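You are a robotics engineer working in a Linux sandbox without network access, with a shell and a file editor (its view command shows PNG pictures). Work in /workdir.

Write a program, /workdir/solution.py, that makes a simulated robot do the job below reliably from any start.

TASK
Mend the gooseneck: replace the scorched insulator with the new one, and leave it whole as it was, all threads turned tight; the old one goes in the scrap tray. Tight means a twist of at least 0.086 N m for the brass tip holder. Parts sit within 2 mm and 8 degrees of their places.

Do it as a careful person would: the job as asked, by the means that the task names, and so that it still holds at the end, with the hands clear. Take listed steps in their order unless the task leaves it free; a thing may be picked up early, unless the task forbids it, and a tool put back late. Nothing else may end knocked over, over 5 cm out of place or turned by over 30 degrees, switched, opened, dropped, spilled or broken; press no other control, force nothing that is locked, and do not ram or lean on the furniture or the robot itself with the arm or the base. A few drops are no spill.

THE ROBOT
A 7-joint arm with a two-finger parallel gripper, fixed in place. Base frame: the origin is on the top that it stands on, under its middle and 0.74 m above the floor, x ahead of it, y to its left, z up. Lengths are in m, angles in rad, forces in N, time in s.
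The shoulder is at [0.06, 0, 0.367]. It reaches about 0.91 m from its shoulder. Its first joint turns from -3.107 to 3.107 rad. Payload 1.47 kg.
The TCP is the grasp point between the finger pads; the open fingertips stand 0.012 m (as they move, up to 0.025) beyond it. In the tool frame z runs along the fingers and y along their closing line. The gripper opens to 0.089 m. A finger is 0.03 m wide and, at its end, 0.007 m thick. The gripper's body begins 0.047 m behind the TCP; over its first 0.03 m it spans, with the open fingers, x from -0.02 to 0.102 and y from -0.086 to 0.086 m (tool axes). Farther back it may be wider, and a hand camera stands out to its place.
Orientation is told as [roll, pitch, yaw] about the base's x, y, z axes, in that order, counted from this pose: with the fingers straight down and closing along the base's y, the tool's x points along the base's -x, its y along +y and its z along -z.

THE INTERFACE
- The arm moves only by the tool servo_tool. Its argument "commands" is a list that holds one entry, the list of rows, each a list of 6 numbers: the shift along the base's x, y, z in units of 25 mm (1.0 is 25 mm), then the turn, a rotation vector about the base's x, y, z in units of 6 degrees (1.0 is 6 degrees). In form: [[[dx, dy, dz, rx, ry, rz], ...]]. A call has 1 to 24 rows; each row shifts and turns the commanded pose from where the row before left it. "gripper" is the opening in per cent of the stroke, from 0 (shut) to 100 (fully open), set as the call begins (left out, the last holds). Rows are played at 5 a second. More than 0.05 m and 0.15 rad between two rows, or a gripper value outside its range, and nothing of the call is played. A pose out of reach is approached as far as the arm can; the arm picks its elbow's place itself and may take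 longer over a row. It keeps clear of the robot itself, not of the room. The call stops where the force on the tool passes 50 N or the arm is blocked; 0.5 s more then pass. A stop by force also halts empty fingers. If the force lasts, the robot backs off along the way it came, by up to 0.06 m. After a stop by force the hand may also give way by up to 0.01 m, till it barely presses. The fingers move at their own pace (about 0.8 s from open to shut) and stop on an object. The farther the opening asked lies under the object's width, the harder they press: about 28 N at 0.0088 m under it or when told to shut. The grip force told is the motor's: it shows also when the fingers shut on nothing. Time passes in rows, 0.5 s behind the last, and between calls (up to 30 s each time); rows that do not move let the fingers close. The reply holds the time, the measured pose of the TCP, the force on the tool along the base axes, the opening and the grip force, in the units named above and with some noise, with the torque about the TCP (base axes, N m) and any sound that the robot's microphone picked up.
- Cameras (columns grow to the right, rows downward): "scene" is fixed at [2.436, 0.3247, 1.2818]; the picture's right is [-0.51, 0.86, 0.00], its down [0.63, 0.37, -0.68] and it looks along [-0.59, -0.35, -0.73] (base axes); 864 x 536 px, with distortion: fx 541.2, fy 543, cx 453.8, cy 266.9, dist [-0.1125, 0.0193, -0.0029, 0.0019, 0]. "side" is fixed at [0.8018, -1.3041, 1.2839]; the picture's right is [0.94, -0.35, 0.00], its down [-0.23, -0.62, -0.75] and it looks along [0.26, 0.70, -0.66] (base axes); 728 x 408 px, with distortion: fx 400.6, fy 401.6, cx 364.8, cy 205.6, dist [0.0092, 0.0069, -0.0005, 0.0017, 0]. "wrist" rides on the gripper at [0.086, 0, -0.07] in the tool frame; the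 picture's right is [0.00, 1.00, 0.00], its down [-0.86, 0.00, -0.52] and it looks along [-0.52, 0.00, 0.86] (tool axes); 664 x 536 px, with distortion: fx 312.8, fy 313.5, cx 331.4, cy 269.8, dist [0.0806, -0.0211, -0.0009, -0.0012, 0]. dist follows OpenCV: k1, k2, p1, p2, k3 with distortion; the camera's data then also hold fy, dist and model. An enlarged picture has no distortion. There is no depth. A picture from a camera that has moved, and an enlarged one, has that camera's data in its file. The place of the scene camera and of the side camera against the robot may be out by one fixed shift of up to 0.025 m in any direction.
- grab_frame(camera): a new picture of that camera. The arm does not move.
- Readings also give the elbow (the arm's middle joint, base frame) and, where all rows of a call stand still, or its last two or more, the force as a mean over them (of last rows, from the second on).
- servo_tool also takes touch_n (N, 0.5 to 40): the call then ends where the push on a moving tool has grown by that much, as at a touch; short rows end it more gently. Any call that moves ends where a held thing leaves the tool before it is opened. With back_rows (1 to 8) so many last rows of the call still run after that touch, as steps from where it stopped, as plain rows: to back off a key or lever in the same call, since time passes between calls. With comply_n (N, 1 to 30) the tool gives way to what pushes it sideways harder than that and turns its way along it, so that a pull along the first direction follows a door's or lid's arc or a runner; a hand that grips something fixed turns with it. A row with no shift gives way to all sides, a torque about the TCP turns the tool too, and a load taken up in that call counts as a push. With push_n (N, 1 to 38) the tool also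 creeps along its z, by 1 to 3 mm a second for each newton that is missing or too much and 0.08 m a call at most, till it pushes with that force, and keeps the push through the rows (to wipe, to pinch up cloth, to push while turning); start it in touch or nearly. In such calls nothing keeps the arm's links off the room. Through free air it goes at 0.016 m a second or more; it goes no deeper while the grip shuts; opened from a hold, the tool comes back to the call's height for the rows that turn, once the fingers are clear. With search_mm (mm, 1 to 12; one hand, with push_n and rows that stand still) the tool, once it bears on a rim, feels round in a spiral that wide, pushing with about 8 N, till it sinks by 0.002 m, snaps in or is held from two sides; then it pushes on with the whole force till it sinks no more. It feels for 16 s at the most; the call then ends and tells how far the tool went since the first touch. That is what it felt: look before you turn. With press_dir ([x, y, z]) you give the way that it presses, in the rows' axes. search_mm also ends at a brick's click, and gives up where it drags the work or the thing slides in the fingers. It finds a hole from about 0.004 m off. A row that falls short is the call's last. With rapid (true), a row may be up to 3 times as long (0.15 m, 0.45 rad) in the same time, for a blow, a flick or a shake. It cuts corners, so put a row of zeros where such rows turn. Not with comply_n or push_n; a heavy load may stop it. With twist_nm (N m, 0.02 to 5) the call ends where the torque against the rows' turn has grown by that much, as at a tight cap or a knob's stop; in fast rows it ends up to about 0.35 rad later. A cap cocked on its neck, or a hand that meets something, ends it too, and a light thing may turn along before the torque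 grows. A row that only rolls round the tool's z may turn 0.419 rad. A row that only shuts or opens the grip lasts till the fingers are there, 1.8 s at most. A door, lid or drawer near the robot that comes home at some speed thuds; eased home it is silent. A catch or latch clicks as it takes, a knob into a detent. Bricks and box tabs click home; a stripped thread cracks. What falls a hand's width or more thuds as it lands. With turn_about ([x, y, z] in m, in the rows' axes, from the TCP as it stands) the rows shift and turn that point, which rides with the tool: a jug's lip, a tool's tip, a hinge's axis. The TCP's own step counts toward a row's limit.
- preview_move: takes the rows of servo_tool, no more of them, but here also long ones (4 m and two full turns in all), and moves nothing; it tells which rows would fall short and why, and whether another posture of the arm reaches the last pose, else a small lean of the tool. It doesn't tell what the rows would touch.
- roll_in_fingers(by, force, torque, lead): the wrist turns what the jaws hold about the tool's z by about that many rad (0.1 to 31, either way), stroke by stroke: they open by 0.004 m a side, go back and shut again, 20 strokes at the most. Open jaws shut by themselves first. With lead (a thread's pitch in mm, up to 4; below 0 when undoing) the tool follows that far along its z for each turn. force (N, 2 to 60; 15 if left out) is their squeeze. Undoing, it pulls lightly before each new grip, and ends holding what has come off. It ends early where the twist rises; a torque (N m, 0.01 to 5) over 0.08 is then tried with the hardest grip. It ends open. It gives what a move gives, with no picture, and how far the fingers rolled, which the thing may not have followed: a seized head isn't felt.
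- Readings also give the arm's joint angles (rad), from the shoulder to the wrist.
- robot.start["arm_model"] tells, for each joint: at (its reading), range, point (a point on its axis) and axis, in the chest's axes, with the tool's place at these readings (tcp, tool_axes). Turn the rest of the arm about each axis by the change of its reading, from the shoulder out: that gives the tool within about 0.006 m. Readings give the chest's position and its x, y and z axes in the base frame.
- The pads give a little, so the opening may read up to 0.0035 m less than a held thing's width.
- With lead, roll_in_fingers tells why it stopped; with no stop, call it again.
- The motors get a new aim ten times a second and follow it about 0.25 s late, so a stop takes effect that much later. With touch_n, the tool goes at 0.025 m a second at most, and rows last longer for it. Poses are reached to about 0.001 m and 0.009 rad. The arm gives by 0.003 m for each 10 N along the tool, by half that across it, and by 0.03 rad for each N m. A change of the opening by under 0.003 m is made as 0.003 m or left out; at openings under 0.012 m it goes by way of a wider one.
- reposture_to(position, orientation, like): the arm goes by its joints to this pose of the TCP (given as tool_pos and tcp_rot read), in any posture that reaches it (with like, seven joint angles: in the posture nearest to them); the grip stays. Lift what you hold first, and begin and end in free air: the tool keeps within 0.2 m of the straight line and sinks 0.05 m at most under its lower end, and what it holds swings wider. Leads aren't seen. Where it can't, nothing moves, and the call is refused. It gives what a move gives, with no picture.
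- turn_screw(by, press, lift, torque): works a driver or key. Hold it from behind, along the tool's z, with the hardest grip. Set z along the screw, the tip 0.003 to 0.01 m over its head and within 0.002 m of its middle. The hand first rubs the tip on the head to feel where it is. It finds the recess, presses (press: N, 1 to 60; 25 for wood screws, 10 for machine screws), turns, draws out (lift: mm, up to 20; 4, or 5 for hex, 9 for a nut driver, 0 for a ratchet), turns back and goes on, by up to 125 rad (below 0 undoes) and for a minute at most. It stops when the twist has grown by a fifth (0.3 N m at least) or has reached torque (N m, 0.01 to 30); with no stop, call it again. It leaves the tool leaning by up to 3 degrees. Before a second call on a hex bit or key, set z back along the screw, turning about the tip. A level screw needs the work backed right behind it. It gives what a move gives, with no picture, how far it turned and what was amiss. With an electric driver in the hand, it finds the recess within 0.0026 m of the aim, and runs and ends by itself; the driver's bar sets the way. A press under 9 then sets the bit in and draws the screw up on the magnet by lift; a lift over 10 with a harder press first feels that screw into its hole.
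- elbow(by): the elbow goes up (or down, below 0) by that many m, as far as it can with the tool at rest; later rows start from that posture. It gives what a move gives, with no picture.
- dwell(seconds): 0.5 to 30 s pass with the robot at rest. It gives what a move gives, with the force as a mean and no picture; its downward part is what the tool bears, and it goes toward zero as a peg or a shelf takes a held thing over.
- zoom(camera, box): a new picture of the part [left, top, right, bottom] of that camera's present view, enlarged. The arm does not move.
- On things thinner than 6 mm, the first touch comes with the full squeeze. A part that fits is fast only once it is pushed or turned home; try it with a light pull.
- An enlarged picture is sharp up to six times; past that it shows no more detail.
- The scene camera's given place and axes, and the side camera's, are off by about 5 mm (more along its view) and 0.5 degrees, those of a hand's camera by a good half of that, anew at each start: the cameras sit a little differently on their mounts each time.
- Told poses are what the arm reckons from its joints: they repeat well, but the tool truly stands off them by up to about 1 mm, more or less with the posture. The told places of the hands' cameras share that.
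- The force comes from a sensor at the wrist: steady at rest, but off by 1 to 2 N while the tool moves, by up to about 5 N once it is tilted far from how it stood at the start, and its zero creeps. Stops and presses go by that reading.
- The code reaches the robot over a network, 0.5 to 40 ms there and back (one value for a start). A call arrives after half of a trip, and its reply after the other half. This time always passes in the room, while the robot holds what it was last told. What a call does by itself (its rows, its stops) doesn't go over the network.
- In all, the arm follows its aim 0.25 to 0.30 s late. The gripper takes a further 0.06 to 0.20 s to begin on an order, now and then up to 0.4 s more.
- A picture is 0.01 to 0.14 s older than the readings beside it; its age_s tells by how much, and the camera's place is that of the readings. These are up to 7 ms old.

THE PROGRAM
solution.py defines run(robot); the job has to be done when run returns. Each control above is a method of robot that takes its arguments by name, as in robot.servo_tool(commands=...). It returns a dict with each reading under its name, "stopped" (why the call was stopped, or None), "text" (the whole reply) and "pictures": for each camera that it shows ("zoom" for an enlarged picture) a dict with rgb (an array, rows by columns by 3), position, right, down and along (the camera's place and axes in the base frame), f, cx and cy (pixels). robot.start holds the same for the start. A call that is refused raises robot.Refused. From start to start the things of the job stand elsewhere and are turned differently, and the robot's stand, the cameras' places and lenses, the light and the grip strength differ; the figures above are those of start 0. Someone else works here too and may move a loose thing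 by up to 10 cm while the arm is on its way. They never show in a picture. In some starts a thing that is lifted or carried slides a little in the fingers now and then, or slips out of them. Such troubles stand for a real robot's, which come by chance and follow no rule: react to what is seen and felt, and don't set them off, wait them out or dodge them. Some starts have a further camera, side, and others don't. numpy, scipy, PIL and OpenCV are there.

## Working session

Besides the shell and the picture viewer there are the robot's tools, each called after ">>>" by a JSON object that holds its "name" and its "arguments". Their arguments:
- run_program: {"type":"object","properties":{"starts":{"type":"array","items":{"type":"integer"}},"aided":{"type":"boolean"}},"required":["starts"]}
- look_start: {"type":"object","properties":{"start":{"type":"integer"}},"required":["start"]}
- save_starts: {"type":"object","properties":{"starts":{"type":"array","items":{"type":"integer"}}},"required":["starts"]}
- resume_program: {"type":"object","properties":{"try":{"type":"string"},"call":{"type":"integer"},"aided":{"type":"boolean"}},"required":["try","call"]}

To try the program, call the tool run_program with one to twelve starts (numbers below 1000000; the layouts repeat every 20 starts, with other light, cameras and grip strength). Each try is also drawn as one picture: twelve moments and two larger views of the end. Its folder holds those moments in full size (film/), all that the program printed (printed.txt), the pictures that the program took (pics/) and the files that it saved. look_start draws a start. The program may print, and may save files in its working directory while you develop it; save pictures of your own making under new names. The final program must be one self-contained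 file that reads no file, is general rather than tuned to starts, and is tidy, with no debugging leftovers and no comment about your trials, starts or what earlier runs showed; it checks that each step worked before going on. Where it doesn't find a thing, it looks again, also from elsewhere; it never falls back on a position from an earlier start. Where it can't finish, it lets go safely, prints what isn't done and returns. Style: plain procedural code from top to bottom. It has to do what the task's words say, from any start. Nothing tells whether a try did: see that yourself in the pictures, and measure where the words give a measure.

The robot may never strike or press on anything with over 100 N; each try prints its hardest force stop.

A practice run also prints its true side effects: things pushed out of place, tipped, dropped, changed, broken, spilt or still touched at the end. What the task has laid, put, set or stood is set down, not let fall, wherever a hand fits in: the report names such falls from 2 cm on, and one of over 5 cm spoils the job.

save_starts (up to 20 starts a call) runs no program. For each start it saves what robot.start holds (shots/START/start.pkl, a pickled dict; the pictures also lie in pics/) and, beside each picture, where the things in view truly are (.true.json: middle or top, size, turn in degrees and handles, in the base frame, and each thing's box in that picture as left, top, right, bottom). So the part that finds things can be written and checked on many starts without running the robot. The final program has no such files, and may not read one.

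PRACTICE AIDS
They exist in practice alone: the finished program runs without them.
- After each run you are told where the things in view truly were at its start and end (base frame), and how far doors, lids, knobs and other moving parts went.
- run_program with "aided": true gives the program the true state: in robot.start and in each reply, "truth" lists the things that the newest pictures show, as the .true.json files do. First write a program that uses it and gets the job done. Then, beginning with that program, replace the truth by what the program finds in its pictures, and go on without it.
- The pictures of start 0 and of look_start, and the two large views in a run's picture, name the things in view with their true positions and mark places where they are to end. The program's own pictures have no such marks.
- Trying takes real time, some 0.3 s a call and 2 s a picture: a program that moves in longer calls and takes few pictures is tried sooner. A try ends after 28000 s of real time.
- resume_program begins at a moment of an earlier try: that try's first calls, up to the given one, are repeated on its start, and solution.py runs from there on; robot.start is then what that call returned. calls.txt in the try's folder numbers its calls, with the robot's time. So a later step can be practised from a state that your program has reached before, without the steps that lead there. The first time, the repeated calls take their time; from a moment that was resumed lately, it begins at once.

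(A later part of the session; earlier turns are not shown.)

>>> {"name": "run_program", "arguments": {"starts": [2,3,4,8], "aided": true}}

```text
start 2: the program ran to its end; ended at 520 s after 293 calls; force stops 0; side effects: none; picture: runs/025_start2/film.png
truly, at the start (base frame, m): new insulator middle [0.447, 0.18, 0.007], turned -167.0 degrees; brass tip holder middle [0.53, 0.276, 0.142], turned -175.0 degrees; copper gas shroud middle [0.53, 0.276, 0.138], turned -175.0 degrees; scorched insulator middle [0.53, 0.276, 0.107], turned -175.0 degrees; scrap tray top [0.672, 0.361, 0.004], turned 45.0 degrees; torch gooseneck middle [0.431, 0.267, 0.061], turned -175.0 degrees; fittings pack middle [0.212, -0.057, 0.013], turned 131.0 degrees
truly, at the end (base frame, m): new insulator middle [0.53, 0.274, 0.107], turned 168.0 degrees; brass tip holder middle [0.53, 0.274, 0.142], turned -82.0 degrees; copper gas shroud middle [0.53, 0.274, 0.138], turned -178.0 degrees; scorched insulator middle [0.67, 0.363, 0.011], turned 121.0 degrees; scrap tray top [0.672, 0.361, 0.004], turned 45.0 degrees; scrap tray middle [0.672, 0.361, 0.015], turned 45.0 degrees; torch gooseneck middle [0.431, 0.266, 0.061], turned -175.0 degrees
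truly, parts that move: brown mailer right inner wall turns from 90 (shut) to 0 (open) degrees: 0 at the start, 0 to 0 on the way, 0 at the end; brown mailer right wall top turns from 90 (shut) to 0 (open) degrees: 0 at the start, 0 to 0 on the way, 0 at the end
The gooseneck is mended.

start 3: the program ran to its end; ended at 514 s after 291 calls; force stops 0; side effects: none; picture: runs/025_start3/film.png
truly, at the start (base frame, m): new insulator middle [0.37, 0.434, 0.007], turned -58.0 degrees; copper gas shroud middle [0.23, 0.52, 0.138], turned -130.0 degrees; scorched insulator middle [0.23, 0.52, 0.107], turned -130.0 degrees; scrap tray top [0.27, 0.68, 0.004], turned 90.0 degrees; leaflet middle [-0.105, 0.444, 0.133], turned 95.0 degrees; torch gooseneck middle [0.166, 0.443, 0.061], turned -130.0 degrees
truly, at the end (base frame, m): new insulator middle [0.23, 0.519, 0.107], turned -72.0 degrees; brass tip holder middle [0.23, 0.519, 0.142], turned 79.0 degrees; copper gas shroud middle [0.23, 0.519, 0.138], turned -125.0 degrees; scorched insulator middle [0.272, 0.682, 0.011], turned 174.0 degrees; scrap tray top [0.27, 0.68, 0.004], turned 90.0 degrees; scrap tray middle [0.27, 0.68, 0.015], turned 90.0 degrees; torch gooseneck middle [0.166, 0.443, 0.061], turned -130.0 degrees
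truly, parts that move: brown mailer right inner wall turns from 90 (shut) to 0 (open) degrees: 0 at the start, 0 to 0 on the way, 0 at the end; brown mailer right wall top turns from 90 (shut) to 0 (open) degrees: 0 at the start, 0 to 0 on the way, 0 at the end
The gooseneck is mended.

start 4: the program ran to its end; ended at 518 s after 292 calls; force stops 0; side effects: none; picture: runs/025_start4/film.png
truly, at the start (base frame, m): new insulator middle [0.201, 0.302, 0.007], turned -99.0 degrees; copper gas shroud middle [0.23, 0.47, 0.138], turned -130.0 degrees; scorched insulator middle [0.23, 0.47, 0.107], turned -130.0 degrees; scrap tray top [0.27, 0.63, 0.004], turned 90.0 degrees; leaflet middle [-0.14, 0.441, 0.133], turned 95.0 degrees; torch gooseneck middle [0.166, 0.393, 0.061], turned -130.0 degrees
truly, at the end (base frame, m): new insulator middle [0.23, 0.47, 0.107], turned -119.0 degrees; brass tip holder middle [0.23, 0.47, 0.142], turned 79.0 degrees; copper gas shroud middle [0.23, 0.47, 0.138], turned -126.0 degrees; scorched insulator middle [0.269, 0.632, 0.011], turned 172.0 degrees; scrap tray top [0.27, 0.63, 0.004], turned 90.0 degrees; scrap tray middle [0.27, 0.63, 0.015], turned 90.0 degrees; torch gooseneck middle [0.166, 0.393, 0.061], turned -130.0 degrees
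truly, parts that move: brown mailer right inner wall turns from 90 (shut) to 0 (open) degrees: 0 at the start, 0 to 0 on the way, 0 at the end; brown mailer right wall top turns from 90 (shut) to 0 (open) degrees: 0 at the start, 0 to 0 on the way, 0 at the end; brown mailer right outer wall turns from 90 (shut) to 0 (open) degrees: 0 at the start, 0 to 0 on the way, 0 at the end; brown mailer right back ear turns from 90 (shut) to 0 (open) degrees: 0 at the start, 0 to 0 on the way, 0 at the end
The gooseneck is mended.

start 8: the program ran to its end; ended at 516 s after 293 calls; force stops 0; side effects: none; picture: runs/025_start8/film.png
truly, at the start (base frame, m): new insulator middle [0.22, 0.494, 0.007], turned -65.0 degrees; copper gas shroud middle [0.18, 0.57, 0.138], turned -130.0 degrees; scorched insulator middle [0.18, 0.57, 0.107], turned -130.0 degrees; scrap tray top [0.22, 0.73, 0.004], turned 90.0 degrees; leaflet middle [-0.155, 0.528, 0.133], turned 84.0 degrees
truly, at the end (base frame, m): new insulator middle [0.18, 0.57, 0.107], turned -35.0 degrees; brass tip holder middle [0.18, 0.57, 0.142], turned 86.0 degrees; copper gas shroud middle [0.18, 0.57, 0.138], turned -127.0 degrees; scorched insulator middle [0.218, 0.729, 0.011], turned -115.0 degrees; scrap tray top [0.22, 0.73, 0.004], turned 90.0 degrees; scrap tray middle [0.22, 0.73, 0.015], turned 90.0 degrees; torch gooseneck middle [0.116, 0.493, 0.061], turned -130.0 degrees; leaflet middle [-0.155, 0.528, 0.133], turned 84.0 degrees
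truly, parts that move: brown mailer right inner wall turns from 90 (shut) to 0 (open) degrees: 0 at the start, 0 to 0 on the way, 0 at the end; brown mailer right wall top turns from 90 (shut) to 0 (open) degrees: 0 at the start, 0 to 0 on the way, 0 at the end; brown mailer right outer wall turns from 90 (shut) to 0 (open) degrees: 0 at the start, 0 to 0 on the way, 0 at the end
The gooseneck is mended.
```

```bash
cd /workdir; for r in runs/025_*; do echo == $r; grep -h "MOVED\|PRINT\|= feel_down\|CRASH\|END" $r/log.txt | cut -c1-150; awk '/ tighten /{f=1} f&&/Tz/{for(i=1;i<=NF;i++) if($i=="Tz") printf "%s ", $(i+1)} /= tighten/{f=0; print ""}' $r/log.txt; done; awk '/feel_down </{f=1} f{print} /= feel_down/{f=0}' runs/025_start2/log.txt | cut -c1-170
```

```text
== runs/025_start2
 109  178.8   MOVED brass tip holder [0.53, 0.275, 0.148] -> [0.53, 0.274, 0.152] tilt 0
 139  240.8   MOVED scorched insulator [0.671, 0.363, 0.014] -> [0.67, 0.363, 0.011] tilt 0
 162  280.9   = feel_down -0.001  cpu 0.0
 183  314.2   = feel_down -0.000  cpu 0.0
 190  329.7    MOVED brass tip holder [0.559, 0.254, 0.163] -> [0.53, 0.275, 0.146] tilt 0
 246  448.8   = feel_down -0.000  cpu 0.0
 268  488.8   = feel_down -0.001  cpu 0.0
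 290  515.9 PRINT The gooseneck is mended.
 293  520.4 END [('new insulator', [0.53, 0.274, 0.107], 168.0, 0), ('brass tip holder', [0.53, 0.274, 0.142], -82.0, 0), ('copper gas shroud', [0.53,
0.06 0.09 0.11 0.09 0.17 0.2 
== runs/025_start3
 107  176.1   MOVED brass tip holder [0.231, 0.519, 0.148] -> [0.231, 0.52, 0.152] tilt 0
 137  237.5   MOVED scorched insulator [0.271, 0.681, 0.014] -> [0.272, 0.682, 0.011] tilt 0
 161  279.0   = feel_down 0.012  cpu 0.0
 162  280.2   MOVED new insulator [0.23, 0.52, 0.12] -> [0.23, 0.52, 0.107] tilt 0
 182  314.9   = feel_down -0.001  cpu 0.0
 244  444.7   = feel_down -0.000  cpu 0.0
 248  448.0    MOVED gas diffuser [0.219, 0.486, 0.189] -> [0.231, 0.519, 0.136] tilt 0
 266  482.7   = feel_down -0.001  cpu 0.0
 288  509.2 PRINT The gooseneck is mended.
 291  513.8 END [('new insulator', [0.23, 0.519, 0.107], -72.0, 0), ('copper gas shroud', [0.23, 0.519, 0.138], -125.0, 0), ('scorched insulator', [0.
0.09 0.12 0.13 0.16 0.25 
== runs/025_start4
 107  174.6   MOVED brass tip holder [0.23, 0.47, 0.148] -> [0.229, 0.471, 0.152] tilt 0
 160  280.7   = feel_down -0.000  cpu 0.0
 181  317.2   = feel_down -0.000  cpu 0.0
 188  332.1    MOVED brass tip holder [0.266, 0.474, 0.165] -> [0.23, 0.47, 0.146] tilt 0
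 243  446.8   = feel_down -0.000  cpu 0.0
 267  489.1   = feel_down -0.001  cpu 0.0
 289  513.8 PRINT The gooseneck is mended.
 292  518.4 END [('new insulator', [0.23, 0.47, 0.107], -119.0, 0), ('copper gas shroud', [0.23, 0.47, 0.138], -126.0, 0), ('scorched insulator', [0.2
0.06 0.1 0.13 0.15 
== runs/025_start8
 108  175.3   MOVED brass tip holder [0.18, 0.57, 0.147] -> [0.18, 0.571, 0.152] tilt 0
 138  234.1   MOVED scorched insulator [0.218, 0.731, 0.014] -> [0.218, 0.729, 0.011] tilt 0
 161  274.8   = feel_down -0.001  cpu 0.0
 182  311.0   = feel_down -0.000  cpu 0.0
 246  445.5   = feel_down -0.000  cpu 0.0
 268  484.9   = feel_down 0.007  cpu 0.0
 269  486.1   MOVED copper gas shroud [0.18, 0.571, 0.148] -> [0.18, 0.57, 0.14] tilt 0
 290  511.3 PRINT The gooseneck is mended.
 293  515.8 END [('new insulator', [0.18, 0.57, 0.107], -35.0, 0), ('copper gas shroud', [0.18, 0.57, 0.138], -127.0, 0), ('scorched insulator', [0.21
0.11 0.17 0.14 0.21 0.21 
 159  275.2   feel_down <[0.5305 0.2741 0.1312] z[ 0.  0. -1.] x60> 0.022
 160  276.2    . 2 {'touch_n': 4} p [0.5315, 0.2747, 0.1606] r [-0.004, 0.009, -2.089] F [0.3, -0.3, -0.2] Tz 0.0 g 0.0189 j7 -0.953  
 161  277.2    . 2 {'touch_n': 4} p [0.53, 0.2739, 0.1566] r [0.004, 0.004, -2.089] F [-0.1, -0.2, -0.1] Tz -0.01 g 0.0189 j7 -0.949  
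 162  280.9    . 15 {'touch_n': 4} p [0.5302, 0.2742, 0.1305] r [0.004, 0.004, -2.089] F [0.1, -0.1, 0.4] Tz -0.02 g 0.0189 j7 -0.981 ST row 15: the force on the tool 
 162  280.9   = feel_down -0.001  cpu 0.0
 180  310.5   feel_down <[0.5314 0.274  0.1479] z[-0.01  0.   -1.  ] x145> 0.004
 181  311.5    . 2 {'touch_n': 4} p [0.5324, 0.2741, 0.1585] r [-0.004, 0.007, -0.614] F [0.2, 0.0, -0.4] Tz -0.01 g 0.0167 j7 -2.272  
 182  312.6    . 2 {'touch_n': 4} p [0.531, 0.2736, 0.1537] r [-0.004, 0.009, -0.614] F [0.3, -0.3, -0.5] Tz -0.01 g 0.0167 j7 -2.274  
 183  314.2    . 5 {'touch_n': 4} p [0.5314, 0.2742, 0.1476] r [0.0, 0.005, -0.614] F [-0.2, -0.2, 0.5] Tz -0.02 g 0.0167 j7 -2.278 ST row 5: the force on the tool  
 183  314.2   = feel_down -0.000  cpu 0.0
 243  441.4   feel_down <[0.5308 0.2742 0.1575] z[ 0.  0. -1.] x30> 0.042
 244  442.4    . 2 {'touch_n': 4} p [0.5309, 0.2743, 0.2063] r [0.002, 0.0, -2.611] F [0.2, 0.0, -0.3] Tz -0.01 g 0.0181 j7 -0.408  
 245  443.2    . 1 {'touch_n': 4} p [0.5306, 0.2742, 0.2031] r [0.002, 0.009, -2.611] F [0.1, -0.2, -0.2] Tz -0.01 g 0.0181 j7 -0.414  
 246  448.8    . 24 {'touch_n': 4} p [0.5308, 0.2745, 0.1572] r [0.002, 0.009, -2.613] F [0.2, 0.1, 0.4] Tz -0.02 g 0.0181 j7 -0.463 ST row 24: the force on the tool 
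 246  448.8   = feel_down -0.000  cpu 0.0
 264  478.5   feel_down <[0.5309 0.2737 0.1501] z[-0. -0. -1.] x30> 0.064
 265  479.5    . 2 {'touch_n': 4} p [0.5313, 0.2742, 0.2218] r [-0.003, 0.002, -2.614] F [-0.1, -0.1, -1.1] Tz 0.0 g 0.0267 j7 -0.389  
 266  480.5    . 2 {'touch_n': 4} p [0.5309, 0.2735, 0.2164] r [0.007, -0.007, -2.615] F [-0.1, -0.1, -1.1] Tz -0.01 g 0.0267 j7 -0.384  
 267  485.9    . 24 {'touch_n': 4} p [0.5303, 0.2739, 0.1689] r [0.007, -0.007, -2.615] F [-0.1, 0.4, -1.3] Tz -0.01 g 0.0267 j7 -0.433  
 268  488.8    . 12 {'touch_n': 4} p [0.5308, 0.274, 0.1491] r [-0.002, -0.005, -2.614] F [0.0, 0.1, 0.1] Tz -0.01 g 0.0267 j7 -0.456 ST row 12: the force on the tool 
 268  488.8   = feel_down -0.001  cpu 0.0
```

View /workdir/runs/025_start8/film.png

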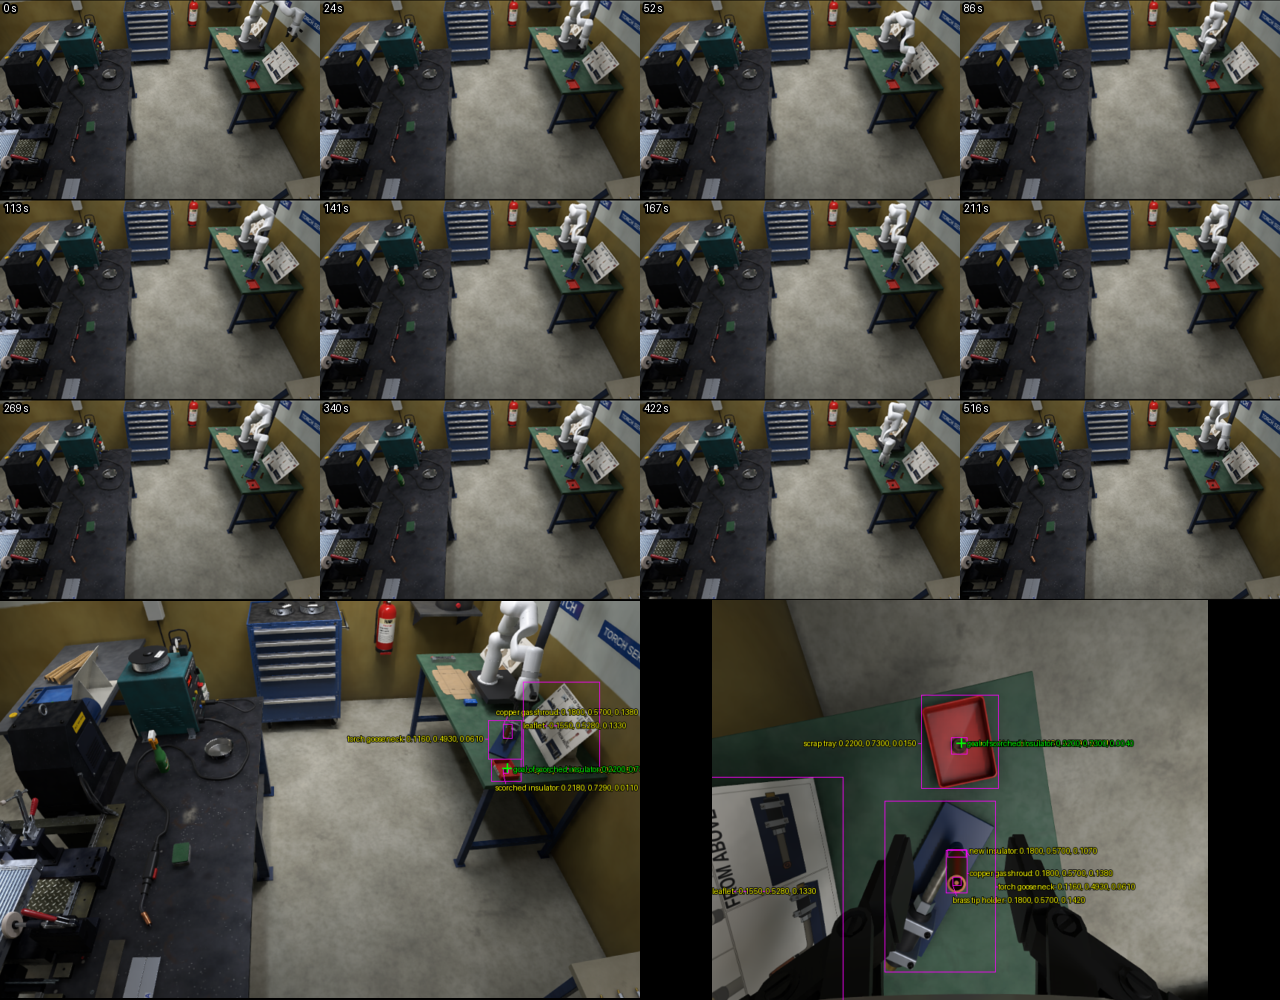

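>>> {"name": "run_program", "arguments": {"starts": [5,6,7,9,10,11,12,13,14,15,16,17], "aided": true}}

```text
start 5: the program ran to its end; ended at 150 s after 131 calls; force stops 0; side effects: none; picture: runs/026_start5/film.png
truly, at the start (base frame, m): new insulator middle [0.287, 0.509, 0.007], turned -73.0 degrees; brass tip holder middle [0.18, 0.52, 0.142], turned -130.0 degrees; copper gas shroud middle [0.18, 0.52, 0.138], turned -130.0 degrees; scorched insulator middle [0.18, 0.52, 0.107], turned -130.0 degrees; scrap tray top [0.22, 0.68, 0.004], turned 90.0 degrees; torch gooseneck middle [0.116, 0.443, 0.061], turned -130.0 degrees; leaflet middle [-0.191, 0.522, 0.133], turned 90.0 degrees
truly, at the end (base frame, m): new insulator middle [0.287, 0.509, 0.007], turned -73.0 degrees; gas diffuser middle [0.24, 0.407, 0.008], turned -138.0 degrees; brass tip holder middle [0.18, 0.52, 0.142], turned -130.0 degrees; copper gas shroud middle [0.092, 0.595, 0.034], turned -117.0 degrees; scorched insulator middle [0.18, 0.52, 0.107], turned -130.0 degrees; scrap tray top [0.22, 0.68, 0.004], turned 90.0 degrees; leaflet middle [-0.191, 0.522, 0.133], turned 90.0 degrees; torch gooseneck middle [0.116, 0.443, 0.061], turned -130.0 degrees; scrap tray middle [0.22, 0.68, 0.015], turned 90.0 degrees
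truly, parts that move: brown mailer right inner wall turns from 90 (shut) to 0 (open) degrees: 0 at the start, 0 to 0 on the way, 0 at the end
Stopped, as the gas diffuser is nowhere to be seen. Not done: take the gas diffuser off, unscrew the tip holder, scrap the scorched insulator, put the new insulator on, screw the tip holder tight, put the gas diffuser on, push the gas shroud home, check the scrap tray.

start 6: the program ran to its end; ended at 536 s after 295 calls; force stops 0; side effects: none; picture: runs/026_start6/film.png
truly, at the start (base frame, m): new insulator middle [0.352, 0.116, 0.007], turned -139.0 degrees; copper gas shroud middle [0.53, 0.205, 0.138], turned -175.0 degrees; scorched insulator middle [0.53, 0.205, 0.107], turned -175.0 degrees; scrap tray top [0.672, 0.29, 0.004], turned 45.0 degrees; leaflet middle [0.244, 0.462, 0.133], turned 46.0 degrees; torch gooseneck middle [0.431, 0.196, 0.061], turned -175.0 degrees
truly, at the end (base frame, m): new insulator middle [0.531, 0.204, 0.107], turned -148.0 degrees; brass tip holder middle [0.53, 0.204, 0.142], turned -30.0 degrees; copper gas shroud middle [0.53, 0.204, 0.138], turned -172.0 degrees; scorched insulator middle [0.675, 0.291, 0.011], turned 144.0 degrees; scrap tray top [0.672, 0.29, 0.004], turned 45.0 degrees; scrap tray middle [0.672, 0.29, 0.015], turned 45.0 degrees; torch gooseneck middle [0.431, 0.196, 0.061], turned -175.0 degrees
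truly, parts that move: brown mailer right inner wall turns from 90 (shut) to 0 (open) degrees: 0 at the start, 0 to 0 on the way, 0 at the end; brown mailer right wall top turns from 90 (shut) to 0 (open) degrees: 0 at the start, 0 to 0 on the way, 0 at the end; brown mailer right back ear turns from 90 (shut) to 0 (open) degrees: 0 at the start, 0 to 0 on the way, 0 at the end; brown mailer right outer wall turns from 90 (shut) to 0 (open) degrees: 0 at the start, 0 to 0 on the way, 0 at the end; brown mailer right lid wing turns from 90 (shut) to 0 (open) degrees: 0 at the start, 0 to 0 on the way, 0 at the end
The gooseneck is mended.

start 7: the program ran to its end; ended at 519 s after 290 calls; force stops 0; side effects: none; picture: runs/026_start7/film.png
truly, at the start (base frame, m): new insulator middle [0.42, 0.052, 0.007], turned -160.0 degrees; copper gas shroud middle [0.53, 0.205, 0.138], turned -175.0 degrees; scorched insulator middle [0.53, 0.205, 0.107], turned -175.0 degrees; scrap tray top [0.672, 0.29, 0.004], turned 45.0 degrees; leaflet middle [0.27, 0.424, 0.133], turned 40.0 degrees; torch gooseneck middle [0.431, 0.196, 0.061], turned -175.0 degrees
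truly, at the end (base frame, m): new insulator middle [0.531, 0.205, 0.107], turned -174.0 degrees; brass tip holder middle [0.53, 0.205, 0.142], turned 34.0 degrees; copper gas shroud middle [0.53, 0.205, 0.138], turned -172.0 degrees; scorched insulator middle [0.671, 0.289, 0.011], turned 144.0 degrees; scrap tray top [0.672, 0.29, 0.004], turned 45.0 degrees; scrap tray middle [0.672, 0.29, 0.015], turned 45.0 degrees; torch gooseneck middle [0.431, 0.196, 0.061], turned -175.0 degrees
truly, parts that move: brown mailer right inner wall turns from 90 (shut) to 0 (open) degrees: 0 at the start, 0 to 0 on the way, 0 at the end; brown mailer right wall top turns from 90 (shut) to 0 (open) degrees: 0 at the start, 0 to 0 on the way, 0 at the end; brown mailer right outer wall turns from 90 (shut) to 0 (open) degrees: 0 at the start, 0 to 0 on the way, 0 at the end; brown mailer right front ear turns from 90 (shut) to 0 (open) degrees: -0 at the start, -0 to -0 on the way, -0 at the end; brown mailer right back ear turns from 90 (shut) to 0 (open) degrees: 0 at the start, 0 to 0 on the way, 0 at the end
The gooseneck is mended.

start 9: the program ran to its end; ended at 521 s after 291 calls; force stops 0; side effects: none; picture: runs/026_start9/film.png
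truly, at the start (base frame, m): new insulator middle [0.385, 0.463, 0.007], turned -74.0 degrees; brass tip holder middle [0.28, 0.47, 0.142], turned -130.0 degrees; copper gas shroud middle [0.28, 0.47, 0.138], turned -130.0 degrees; scorched insulator middle [0.28, 0.47, 0.107], turned -130.0 degrees; scrap tray top [0.32, 0.63, 0.004], turned 90.0 degrees
truly, at the end (base frame, m): new insulator middle [0.28, 0.47, 0.107], turned -95.0 degrees; brass tip holder middle [0.28, 0.47, 0.142], turned 13.0 degrees; copper gas shroud middle [0.28, 0.47, 0.138], turned -130.0 degrees; scorched insulator middle [0.321, 0.631, 0.011], turned -171.0 degrees; scrap tray top [0.32, 0.63, 0.004], turned 90.0 degrees; scrap tray middle [0.32, 0.63, 0.015], turned 90.0 degrees; torch gooseneck middle [0.216, 0.393, 0.061], turned -130.0 degrees
truly, parts that move: brown mailer right inner wall turns from 90 (shut) to 0 (open) degrees: 0 at the start, 0 to 0 on the way, 0 at the end
The gooseneck is mended.

start 10: the program ran to its end; ended at 564 s after 317 calls; force stops 0; side effects: none; picture: runs/026_start10/film.png
truly, at the start (base frame, m): new insulator middle [0.36, 0.402, 0.007], turned -98.0 degrees; copper gas shroud middle [0.28, 0.47, 0.138], turned -130.0 degrees; scorched insulator middle [0.28, 0.47, 0.107], turned -130.0 degrees; scrap tray top [0.32, 0.63, 0.004], turned 90.0 degrees; leaflet middle [-0.048, 0.485, 0.133], turned 94.0 degrees
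truly, at the end (base frame, m): new insulator middle [0.28, 0.47, 0.107], turned -116.0 degrees; brass tip holder middle [0.28, 0.47, 0.142], turned 14.0 degrees; copper gas shroud middle [0.28, 0.47, 0.138], turned -131.0 degrees; scorched insulator middle [0.32, 0.631, 0.011], turned -174.0 degrees; scrap tray top [0.32, 0.63, 0.004], turned 90.0 degrees; scrap tray middle [0.32, 0.63, 0.015], turned 90.0 degrees; torch gooseneck middle [0.216, 0.394, 0.061], turned -130.0 degrees; leaflet middle [-0.048, 0.485, 0.133], turned 94.0 degrees
truly, parts that move: brown mailer right inner wall turns from 90 (shut) to 0 (open) degrees: 0 at the start, 0 to 0 on the way, 0 at the end; brown mailer right wall top turns from 90 (shut) to 0 (open) degrees: 0 at the start, 0 to 0 on the way, 0 at the end
Trying again: the tip holder has to be stood up and taken afresh.
Trying again: the tip holder has turned in the fingers.
The gooseneck is mended.

start 11: the program ran to its end; ended at 75 s after 69 calls; force stops 0; side effects: none; picture: runs/026_start11/film.png
truly, at the start (base frame, m): new insulator middle [0.473, 0.096, 0.007], turned -99.0 degrees; brass tip holder middle [0.53, 0.276, 0.142], turned -175.0 degrees; copper gas shroud middle [0.53, 0.276, 0.138], turned -175.0 degrees; scorched insulator middle [0.53, 0.276, 0.107], turned -175.0 degrees; scrap tray top [0.672, 0.361, 0.004], turned 45.0 degrees; torch gooseneck middle [0.431, 0.267, 0.061], turned -175.0 degrees
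truly, at the end (base frame, m): new insulator middle [0.473, 0.096, 0.007], turned -99.0 degrees; gas diffuser middle [0.53, 0.276, 0.136], turned -175.0 degrees; brass tip holder middle [0.53, 0.276, 0.142], turned -175.0 degrees; copper gas shroud middle [0.53, 0.276, 0.138], turned -175.0 degrees; scorched insulator middle [0.53, 0.276, 0.107], turned -175.0 degrees; scrap tray top [0.672, 0.361, 0.004], turned 45.0 degrees; torch gooseneck middle [0.431, 0.267, 0.061], turned -175.0 degrees; scrap tray middle [0.672, 0.361, 0.015], turned 45.0 degrees; leaflet middle [0.196, 0.445, 0.133], turned 42.0 degrees
Stopped, as the wrist camera could not be calibrated on the shroud. Not done: find the torch, find the new insulator, take the gas shroud off, take the gas diffuser off, unscrew the tip holder, scrap the scorched insulator, put the new insulator on, screw the tip holder tight, put the gas diffuser on, push the gas shroud home, check the scrap tray.

start 12: the program ran to its end; ended at 518 s after 291 calls; force stops 0; side effects: none; picture: runs/026_start12/film.png
truly, at the start (base frame, m): new insulator middle [0.3, 0.445, 0.007], turned -83.0 degrees; copper gas shroud middle [0.18, 0.57, 0.138], turned -130.0 degrees; scrap tray top [0.22, 0.73, 0.004], turned 90.0 degrees
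truly, at the end (base frame, m): new insulator middle [0.18, 0.57, 0.107], turned -98.0 degrees; brass tip holder middle [0.18, 0.57, 0.142], turned 26.0 degrees; copper gas shroud middle [0.18, 0.57, 0.138], turned -131.0 degrees; scorched insulator middle [0.218, 0.73, 0.011], turned -120.0 degrees; scrap tray top [0.22, 0.73, 0.004], turned 90.0 degrees; scrap tray middle [0.22, 0.73, 0.015], turned 90.0 degrees; torch gooseneck middle [0.116, 0.493, 0.061], turned -130.0 degrees; leaflet middle [-0.171, 0.544, 0.133], turned 91.0 degrees
truly, parts that move: brown mailer right inner wall turns from 90 (shut) to 0 (open) degrees: 0 at the start, 0 to 0 on the way, 0 at the end; brown mailer right wall top turns from 90 (shut) to 0 (open) degrees: 0 at the start, 0 to 0 on the way, 0 at the end; brown mailer right outer wall turns from 90 (shut) to 0 (open) degrees: 0 at the start, 0 to 0 on the way, 0 at the end
The gooseneck is mended.

start 13: the program ran to its end; ended at 225 s after 141 calls; force stops 0; side effects: none; picture: runs/026_start13/film.png
truly, at the start (base frame, m): new insulator middle [0.248, 0.349, 0.007], turned -121.0 degrees; copper gas shroud middle [0.23, 0.52, 0.138], turned -130.0 degrees; scorched insulator middle [0.23, 0.52, 0.107], turned -130.0 degrees; scrap tray top [0.27, 0.68, 0.004], turned 90.0 degrees; leaflet middle [-0.149, 0.518, 0.133], turned 96.0 degrees
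truly, at the end (base frame, m): new insulator middle [0.248, 0.349, 0.007], turned -121.0 degrees; gas diffuser middle [0.282, 0.428, 0.008], turned 130.0 degrees; brass tip holder middle [0.183, 0.567, 0.028], turned 180.0 degrees; copper gas shroud middle [0.134, 0.555, 0.034], turned -72.0 degrees; scorched insulator middle [0.23, 0.52, 0.107], turned -130.0 degrees; scrap tray top [0.27, 0.68, 0.004], turned 90.0 degrees; torch gooseneck middle [0.166, 0.443, 0.061], turned -130.0 degrees; leaflet middle [-0.149, 0.518, 0.133], turned 96.0 degrees
Trying again: the fingers missed the tip holder.
Stopped, as the neck of the torch is nowhere to be seen. Not done: unscrew the tip holder, scrap the scorched insulator, put the new insulator on, screw the tip holder tight, put the gas diffuser on, push the gas shroud home, check the scrap tray.

start 14: the program ran to its end; ended at 518 s after 293 calls; force stops 0; side effects: none; picture: runs/026_start14/film.png
truly, at the start (base frame, m): new insulator middle [0.371, 0.298, 0.007], turned -67.0 degrees; brass tip holder middle [0.28, 0.47, 0.142], turned -130.0 degrees; copper gas shroud middle [0.28, 0.47, 0.138], turned -130.0 degrees; scorched insulator middle [0.28, 0.47, 0.107], turned -130.0 degrees; scrap tray top [0.32, 0.63, 0.004], turned 90.0 degrees; torch gooseneck middle [0.216, 0.393, 0.061], turned -130.0 degrees; leaflet middle [-0.074, 0.469, 0.133], turned 97.0 degrees; scrap tray middle [0.32, 0.63, 0.015], turned 90.0 degrees
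truly, at the end (base frame, m): new insulator middle [0.28, 0.469, 0.107], turned -77.0 degrees; brass tip holder middle [0.28, 0.469, 0.142], turned 73.0 degrees; copper gas shroud middle [0.28, 0.469, 0.138], turned -128.0 degrees; scorched insulator middle [0.321, 0.629, 0.011], turned -170.0 degrees; scrap tray top [0.32, 0.63, 0.004], turned 90.0 degrees; scrap tray middle [0.32, 0.63, 0.015], turned 90.0 degrees; torch gooseneck middle [0.216, 0.393, 0.061], turned -130.0 degrees
truly, parts that move: brown mailer right inner wall turns from 90 (shut) to 0 (open) degrees: 0 at the start, 0 to 0 on the way, 0 at the end; brown mailer right wall top turns from 90 (shut) to 0 (open) degrees: 0 at the start, 0 to 0 on the way, 0 at the end; brown mailer right front ear turns from 90 (shut) to 0 (open) degrees: -0 at the start, -0 to -0 on the way, -0 at the end; brown mailer right outer wall turns from 90 (shut) to 0 (open) degrees: 0 at the start, 0 to 0 on the way, 0 at the end
The gooseneck is mended.

start 15: the program ran to its end; ended at 484 s after 279 calls; force stops 0; side effects: none; picture: runs/026_start15/film.png
truly, at the start (base frame, m): new insulator middle [0.478, 0.18, 0.007], turned -105.0 degrees; copper gas shroud middle [0.53, 0.276, 0.138], turned -175.0 degrees; scorched insulator middle [0.53, 0.276, 0.107], turned -175.0 degrees; scrap tray top [0.672, 0.361, 0.004], turned 45.0 degrees; torch gooseneck middle [0.431, 0.267, 0.061], turned -175.0 degrees; fittings pack middle [0.212, -0.057, 0.013], turned 131.0 degrees
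truly, at the end (base frame, m): new insulator middle [0.53, 0.276, 0.107], turned -122.0 degrees; gas diffuser middle [0.477, 0.468, 0.008], turned -152.0 degrees; brass tip holder middle [0.53, 0.275, 0.142], turned -22.0 degrees; copper gas shroud middle [0.534, 0.386, 0.034], turned -166.0 degrees; scorched insulator middle [0.671, 0.362, 0.011], turned 124.0 degrees; scrap tray top [0.672, 0.361, 0.004], turned 45.0 degrees; leaflet middle [0.251, 0.476, 0.133], turned 44.0 degrees; torch gooseneck middle [0.43, 0.267, 0.061], turned -175.0 degrees; scrap tray middle [0.672, 0.361, 0.015], turned 45.0 degrees
truly, parts that move: brown mailer right inner wall turns from 90 (shut) to 0 (open) degrees: 0 at the start, 0 to 0 on the way, 0 at the end; brown mailer right wall top turns from 90 (shut) to 0 (open) degrees: 0 at the start, 0 to 0 on the way, 0 at the end; brown mailer right outer wall turns from 90 (shut) to 0 (open) degrees: 0 at the start, 0 to 0 on the way, 0 at the end; brown mailer right front ear turns from 90 (shut) to 0 (open) degrees: -0 at the start, -0 to -0 on the way, -0 at the end; brown mailer right back ear turns from 90 (shut) to 0 (open) degrees: 0 at the start, 0 to 0 on the way, 0 at the end
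Trying again: the gas diffuser is no longer where it was.
Trying again: a pose was out of reach.
Trying again: a pose was out of reach.
Trying again: a pose was out of reach.
Trying again: a pose was out of reach.
Trying again: a pose was out of reach.
Trying again: a pose was out of reach.
Trying again: a pose was out of reach.
Trying again: a pose was out of reach.
Trying again: a pose was out of reach.
Trying again: a pose was out of reach.
Trying again: a pose was out of reach.
Stopped, as the same step has failed too often. Not done: put the gas diffuser on, push the gas shroud home, check the scrap tray.
The hand is not clear of the work, as a pose was out of reach.

start 16: the program ran to its end; ended at 525 s after 293 calls; force stops 0; side effects: none; picture: runs/026_start16/film.png
truly, at the start (base frame, m): new insulator middle [0.505, 0.123, 0.007], turned -125.0 degrees; copper gas shroud middle [0.53, 0.205, 0.138], turned -175.0 degrees; scorched insulator middle [0.53, 0.205, 0.107], turned -175.0 degrees; scrap tray top [0.672, 0.29, 0.004], turned 45.0 degrees; leaflet middle [0.217, 0.426, 0.133], turned 39.0 degrees
truly, at the end (base frame, m): new insulator middle [0.53, 0.205, 0.107], turned -128.0 degrees; brass tip holder middle [0.53, 0.205, 0.142], turned 31.0 degrees; copper gas shroud middle [0.53, 0.205, 0.138], turned -173.0 degrees; scorched insulator middle [0.672, 0.288, 0.011], turned 143.0 degrees; scrap tray top [0.672, 0.29, 0.004], turned 45.0 degrees; scrap tray middle [0.672, 0.29, 0.015], turned 45.0 degrees; torch gooseneck middle [0.43, 0.196, 0.061], turned -175.0 degrees
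truly, parts that move: brown mailer right inner wall turns from 90 (shut) to 0 (open) degrees: 0 at the start, 0 to 0 on the way, 0 at the end; brown mailer right wall top turns from 90 (shut) to 0 (open) degrees: 0 at the start, 0 to 0 on the way, 0 at the end; brown mailer right outer wall turns from 90 (shut) to 0 (open) degrees: 0 at the start, 0 to 0 on the way, 0 at the end; brown mailer right back ear turns from 90 (shut) to 0 (open) degrees: 0 at the start, 0 to 0 on the way, 0 at the end; brown mailer right front ear turns from 90 (shut) to 0 (open) degrees: -0 at the start, -0 to -0 on the way, -0 at the end
The gooseneck is mended.

start 17: the program ran to its end; ended at 531 s after 294 calls; force stops 0; side effects: none; picture: runs/026_start17/film.png
truly, at the start (base frame, m): new insulator middle [0.549, 0.127, 0.007], turned -111.0 degrees; copper gas shroud middle [0.53, 0.205, 0.138], turned -175.0 degrees; scrap tray top [0.672, 0.29, 0.004], turned 45.0 degrees; leaflet middle [0.228, 0.422, 0.133], turned 43.0 degrees
truly, at the end (base frame, m): new insulator middle [0.53, 0.205, 0.107], turned -113.0 degrees; brass tip holder middle [0.53, 0.205, 0.142], turned 151.0 degrees; copper gas shroud middle [0.53, 0.205, 0.138], turned -173.0 degrees; scorched insulator middle [0.671, 0.29, 0.011], turned 144.0 degrees; scrap tray top [0.672, 0.29, 0.004], turned 45.0 degrees; scrap tray middle [0.672, 0.29, 0.015], turned 45.0 degrees; torch gooseneck middle [0.43, 0.196, 0.061], turned -175.0 degrees
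truly, parts that move: brown mailer right inner wall turns from 90 (shut) to 0 (open) degrees: 0 at the start, 0 to 0 on the way, 0 at the end; brown mailer right wall top turns from 90 (shut) to 0 (open) degrees: 0 at the start, 0 to 0 on the way, 0 at the end
The gooseneck is mended.
```

```bash
cd /workdir; cat > dev/lg.sh <<'EOF'
#!/bin/bash
# lg.sh run from to [width] : log without servo lines unless S=1
awk -v a=$2 -v b=$3 '$1>=a && $1<=b' /workdir/runs/$1/log.txt | { [ -n "$S" ] && cat || grep -v '^ *[0-9]* *[0-9.]* *\. '; } | sed -e 's/  */ /g' -e 's/cpu [0-9.]*//' -e 's/\[ /[/g' -e 's/ \]/]/g' | cut -c1-${4:-170}
EOF
chmod +x dev/lg.sh; dev/lg.sh 026_start5 44 75 | head -50; echo; dev/lg.sh 026_start11 0 25;
```

```text
 44 63.5 find gas shroud
 45 64.2 see_resting gas shroud
 46 64.2 match gas shroud 0.91 <[0.0932 0.5958 0.] z[0. 0. 1.] x-93>
 46 64.2 = see_resting True at <[0.0932 0.5958 0.] z[0. 0. 1.] x-93> ERR [1.2 0.8 -0.] tilt 0 yaw -117.0 
 46 64.2 take_off gas diffuser
 46 64.2 find gas diffuser
 47 65.8 see_on_neck gas diffuser
 48 65.8 match gas diffuser 0.75 <[0.1814 0.5197 0.1272] z[-0. -0. 1.] x-106>
 48 65.8 = see_on_neck True at <[0.1815 0.52 0.128] z[0. 0. 1.] x-106> ERR [1.5 0. 0.] tilt 0 yaw -130.0 
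 48 65.8 take gas diffuser
 52 71.7 lift gas diffuser
 54 74.8 see_held
 55 74.8 match gas diffuser 0.79 <[0.1809 0.5187 0.1808] z[-0. -0. 1.] x-106>
 55 74.8 = see_held True hold <[-0.001 -0. 0.0303] z[-0. 0. -1.] x180> at <[0.1803 0.519 0.1807] z[-0. 0. 1.] x-106> ERR [0.3 -0. -1.3] tilt 0 yaw -130.0 
 55 74.8 place_on_bench
 55 74.8 = place_on_bench (<[0.2394 0.408 0.0303] z[-0. -0. -1.] x66>, 0.037, [0.239 0.407 0.]) 
 55 74.8 set_down <[0.2394 0.408 0.0303] z[-0. -0. -1.] x66> 0.037 [0.239 0.407 0.]
 56 80.8 see_held
 57 80.8 match gas diffuser 0.81 <[0.24 0.4064 0.1813] z[-0. -0.01 1.] x-113>
 57 80.8 = see_held True hold <[-0.0009 -0. 0.0303] z[-0. 0. -1.] x180> at <[0.2396 0.4067 0.1812] z[-0. -0. 1.] x-113> ERR [-0.4 -0.4 -0.8] tilt 0 yaw -138.0 
 61 95.7 find gas diffuser
 62 96.5 see_resting gas diffuser
 63 96.5 match gas diffuser 0.84 <[0.2409 0.4076 0.] z[0. 0. 1.] x-113>
 63 96.5 = see_resting False at <[0.2398 0.4071 -0.0009] z[-0. -0.01 1.] x-113> ERR [-0.2 0.1 -0.9] tilt 0 yaw -138.0 
 64 98.3 see_on_neck gas diffuser
 65 98.3 match gas diffuser 0.22 <[0.1815 0.525 0.128] z[0. -0.01 1.] x-103>
 65 98.3 match gas diffuser 0.20 <[0.1763 0.5231 0.1355] z[-0. 0. 1.] x-103>
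 65 98.3 = see_on_neck False at <[0.2398 0.4071 -0.0009] z[-0. -0.01 1.] x-113> ERR [-0.2 0.1 -0.9] tilt 0 yaw -138.0 
 65 98.3 see_neck
 66 98.3 match tip holder 0.70 <[0.1811 0.52 0.114] z[0. 0. 1.] x-100>
 66 98.3 = see_neck 0.700 neck [0.1811 0.52] yaw -129.0 TRUE -130.0 [0.18, 0.52, 0.142] 
 66 98.3 search gas diffuser
 69 101.5 identify gas diffuser [0.2407 0.4086 0.01]
 70 101.5 match gas diffuser 0.82 <[0.2412 0.4083 0.] z[0. 0. 1.] x-84>
 70 101.5 match gas diffuser 0.41 <[0.2358 0.4172 0.0095] z[0.51 -0.86 0.] x31>
 70 101.5 match gas diffuser 0.40 <[0.2363 0.4175 0.0094] z[0.48 -0.88 0.] x28>
 70 101.5 = identify (0.396, <[0.2363 0.4175 0.0094] z[0.48 -0.88 0.] x28>) 
 70 101.5 identify gas diffuser [-0.091 0.428 0.01]
 71 101.5 match gas diffuser 0.16 <[-0.102 0.4292 0.] z[0. 0. 1.] x-41>
 71 101.5 match gas diffuser 0.19 <[-0.0928 0.4294 0.0095] z[-1. -0.06 0.] x-87>
 71 101.5 match gas diffuser 0.18 <[-0.093 0.4291 0.0098] z[-1. -0.06 -0.03] x-84>
 71 101.5 = identify (0.162, <[-0.102 0.4292 0.] z[0. 0. 1.] x-41>) 
 71 101.5 identify gas diffuser [-0.091 0.4565 0.01]
 72 101.5 match gas diffuser 0.08 <[-0.1019 0.4563 0.] z[0. 0. 1.] x-42>
 72 101.5 match gas diffuser 0.11 <[-0.1077 0.4567 0.0095] z[0.99 0.15 0.] x98>
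 72 101.5 match gas diffuser 0.19 <[-0.1086 0.4568 0.01] z[0.99 0.13 -0.07] x105>
 72 101.5 = identify (0.080, <[-0.1019 0.4563 0.] z[0. 0. 1.] x-42>) 
 72 101.5 identify gas diffuser [0.2856 0.5096 0.01]
 73 101.5 match gas diffuser 0.35 <[0.287 0.5098 0.] z[0. 0. 1.] x-84>
 73 101.5 match gas diffuser 0.33 <[0.2766 0.5129 0.0095] z[0.83 -0.56 0.] x56>

 0 0.0 survey
 0 0.0 find_plate_roughly
 0 0.0 = find_plate_roughly <[0.413 0.272 0.] z[0. 0. 1.] x4> 
 0 0.0 find_torch
 3 6.5 see_neck 0.025
 4 6.5 match gas shroud 0.88 <[0.5299 0.2752 0.104] z[0. 0. 1.] x-148>
 4 6.5 = see_neck 0.885 neck [0.5299 0.2752] yaw -175.5 TRUE -175.0 [0.53, 0.276, 0.138] 
 4 6.5 = find_torch None neck [0.5299 0.2752] yaw -175.5 TRUE -175.0 [0.53, 0.276, 0.138] 
 4 6.5 calibrate
 6 7.4 match mouth of the shroud 0.99 <[0.5311 0.2758 0.1757] z[0. 0. 1.] x0>
 9 9.0 match mouth of the shroud 0.99 <[0.5311 0.2763 0.1718] z[0. 0. 1.] x0>
 11 12.5 match mouth of the shroud 0.96 <[0.5313 0.2739 0.1717] z[0. 0. 1.] x0>
 14 15.0 match mouth of the shroud 0.95 <[0.5308 0.275 0.172] z[0. 0. 1.] x0>
 18 21.6 match mouth of the shroud 0.99 <[0.5289 0.2754 0.1723] z[0. 0. 1.] x0>
 21 23.4 match mouth of the shroud 0.99 <[0.5293 0.275 0.1716] z[0. 0. 1.] x0>
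 21 23.4 = calibrate () neck [0.53 0.2749] yaw -175.5 TRUE -175.0 [0.53, 0.276, 0.138] mount [0. 0. 0.] 
 21 23.4 find_torch
 25 29.9 see_neck 0.025
```

```bash
cd /workdir; dev/lg.sh 026_start13 64 125 | grep -v "match" | head -40; echo; S=1 dev/lg.sh 026_start13 88 99; echo ; dev/lg.sh 026_start15 218 260 | head -50
```

```text
 109 177.0 MOVED brass tip holder [0.23, 0.52, 0.147] -> [0.228, 0.522, 0.151] tilt 0
 110 178.2 MOVED brass tip holder [0.228, 0.522, 0.151] -> [0.181, 0.571, 0.029] tilt 9
 111 180.7 MOVED brass tip holder [0.181, 0.571, 0.029] -> [0.183, 0.567, 0.028] tilt 0
 112 181.8 PRINT Trying again: the fingers missed the tip holder.
 112 181.8 free_hand
 115 186.8 take_off tip holder
 115 186.8 find tip holder
 116 190.1 see_on_neck tip holder
 117 190.1 = see_on_neck False at <[0.2288 0.5211 0.1196] z[0. 0. 1.] x81> ERR [45.8 -45.9 119.6] tilt 0 yaw 180.0 
 117 190.1 find_torch
 121 195.3 see_neck 0.025
 122 195.3 = see_neck 0.319 neck [0.2289 0.519] yaw -130.5 TRUE -130.0 [0.183, 0.567, 0.028] 
 123 198.2 see_neck 0.025
 124 198.2 = see_neck 0.200 neck [0.0991 0.367] yaw 49.5 TRUE -130.0 [0.183, 0.567, 0.028] 

 88 143.8 . 9 p [0.231, 0.5191, 0.1446] r [0.002, -0.007, -0.682] F [1.4, -3.5, 0.0] Tz 0.0 g 0.0168 j7 -1.204 
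 89 145.1 . 4 {'touch_n': 3} p [0.231, 0.5191, 0.1446] r [0.002, -0.007, -0.682] F [0.8, -3.3, 0.3] Tz 0.02 g 0.0168 j7 -1.204 ST row 4: the force on the tool 
 90 146.0 . 1 {'gripper': 31.5} p [0.2288, 0.5212, 0.1446] r [0.002, -0.007, -0.691] F [0.3, 0.1, 0.0] Tz 0.0 g 0.0285 j7 -1.192 
 91 148.5 . 9 p [0.2296, 0.5206, 0.1456] r [-0.002, 0.0, 2.461] F [0.2, 0.1, -0.2] Tz 0.01 g 0.0285 j7 1.623 
 92 149.7 . 1 {'gripper': 0.0} p [0.2294, 0.5203, 0.1456] r [0.0, 0.002, 2.461] F [-0.7, -1.1, 0.4] Tz 0.01 g 0.0168 j7 1.623 
 93 152.0 . 9 p [0.2303, 0.5197, 0.1461] r [0.0, 0.002, -0.682] F [1.8, -4.5, 1.1] Tz 0.0 g 0.0168 j7 -1.213 
 94 153.0 . 4 {'touch_n': 3} p [0.2302, 0.5197, 0.1461] r [0.0, 0.0, -0.68] F [0.4, -0.8, -0.2] Tz 0.02 g 0.0168 j7 -1.213 ST row 2: the force on the tool 
 95 153.9 . 1 {'gripper': 31.5} p [0.2302, 0.5198, 0.1461] r [0.0, 0.0, -0.68] F [0.3, 0.2, -0.1] Tz 0.01 g 0.0285 j7 -1.213 
 96 156.3 . 9 p [0.2284, 0.5211, 0.1466] r [0.0, -0.003, 2.454] F [-0.2, 0.1, 0.0] Tz 0.01 g 0.0285 j7 1.641 
 97 157.4 . 1 {'gripper': 0.0} p [0.2283, 0.5211, 0.1466] r [0.0, -0.003, 2.452] F [-0.2, 0.1, -0.1] Tz -0.01 g 0.0168 j7 1.641 
 98 159.8 . 9 p [0.2309, 0.5191, 0.1471] r [0.0, -0.003, -0.683] F [1.8, -4.0, 1.1] Tz 0.0 g 0.0168 j7 -1.196 
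 99 160.8 . 4 {'touch_n': 3} p [0.2309, 0.5191, 0.1471] r [0.0, -0.005, -0.679] F [1.1, -2.7, 0.6] Tz 0.0 g 0.0168 j7 -1.197 ST row 3: the force on the tool 

 218 407.1 tighten -0.010
 223 410.8 = tighten True 
 224 411.7 find tip holder
 226 416.3 see_on_neck tip holder
 227 416.3 match tip holder 0.65 <[0.5301 0.2749 0.1138] z[-0. -0. 1.] x128>
 227 416.3 = see_on_neck True at <[0.5302 0.2749 0.114] z[0. 0. 1.] x129> ERR [0.2 -0.1 0.] tilt 0 yaw -22.0 
 227 416.3 put_on gas diffuser
 227 416.3 find gas diffuser
 228 418.6 see_resting gas diffuser
 229 418.6 match gas diffuser 0.92 <[0.4291 0.3873 0.] z[0. 0. 1.] x-134>
 229 418.6 = see_resting True at <[0.4291 0.3873 0.] z[0. 0. 1.] x-134> ERR [0.1 0.3 0.] tilt 0 yaw -159.0 
 229 418.6 take gas diffuser
 232 428.2 MOVED gas diffuser [0.429, 0.387, 0.008] -> [0.477, 0.468, 0.008] tilt 0
 232 428.2 see_resting gas diffuser
 233 428.2 match gas diffuser 0.08 <[0.431 0.3772 0.] z[0. 0. 1.] x-134>
 233 428.2 = see_resting False at <[0.4291 0.3873 0.] z[0. 0. 1.] x-134> ERR [-47.9 -80.7 0.] tilt 0 yaw -152.0 
 233 428.2 PRINT Trying again: the gas diffuser is no longer where it was.
 233 428.2 free_hand
 236 435.2 put_on gas diffuser
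 236 435.2 find gas diffuser
 237 435.9 see_resting gas diffuser
 238 435.9 match gas diffuser 0.00 <[0.4294 0.3754 0.] z[0. 0. 1.] x-134>
 238 435.9 = see_resting False at <[0.4291 0.3873 0.] z[0. 0. 1.] x-134> ERR [-47.9 -80.7 0.] tilt 0 yaw -152.0 
 239 438.5 see_on_neck gas diffuser
 240 438.5 match gas diffuser 0.24 <[0.5339 0.2776 0.127] z[0.01 -0.01 1.] x-150>
 240 438.5 match gas diffuser 0.22 <[0.5292 0.2787 0.1353] z[-0. 0.02 1.] x-150>
 240 438.5 = see_on_neck False at <[0.4291 0.3873 0.] z[0. 0. 1.] x-134> ERR [-47.9 -80.7 0.] tilt 0 yaw -152.0 
 240 438.5 see_neck
 241 438.5 match tip holder 0.65 <[0.5304 0.2753 0.114] z[0. 0. 1.] x-171>
 241 438.5 = see_neck 0.647 neck [0.5304 0.2753] yaw -175.5 TRUE -175.0 [0.53, 0.275, 0.142] 
 241 438.5 search gas diffuser
 244 443.1 identify gas diffuser [0.4764 0.4681 0.01]
 245 443.1 match gas diffuser 0.84 <[0.4763 0.468 0.] z[0. 0. 1.] x-102>
 245 443.1 = identify (0.845, <[0.4763 0.468 0.] z[0. 0. 1.] x-102>) 
 245 443.1 = search None at <[0.4763 0.468 0.] z[0. 0. 1.] x-102> ERR [-0.7 -0. 0.] tilt 0 yaw -152.0 
 245 443.1 take gas diffuser
 246 446.1 PRINT Trying again: a pose was out of reach.
 246 446.1 free_hand
 248 448.9 put_on gas diffuser
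 248 448.9 find gas diffuser
 249 449.6 PRINT Trying again: a pose was out of reach.
 249 449.6 free_hand
 251 452.3 put_on gas diffuser
 251 452.3 find gas diffuser
 252 453.0 PRINT Trying again: a pose was out of reach.
 252 453.0 free_hand
 254 455.8 put_on gas diffuser
 254 455.8 find gas diffuser
 255 456.5 PRINT Trying again: a pose was out of reach.
 255 456.5 free_hand
```

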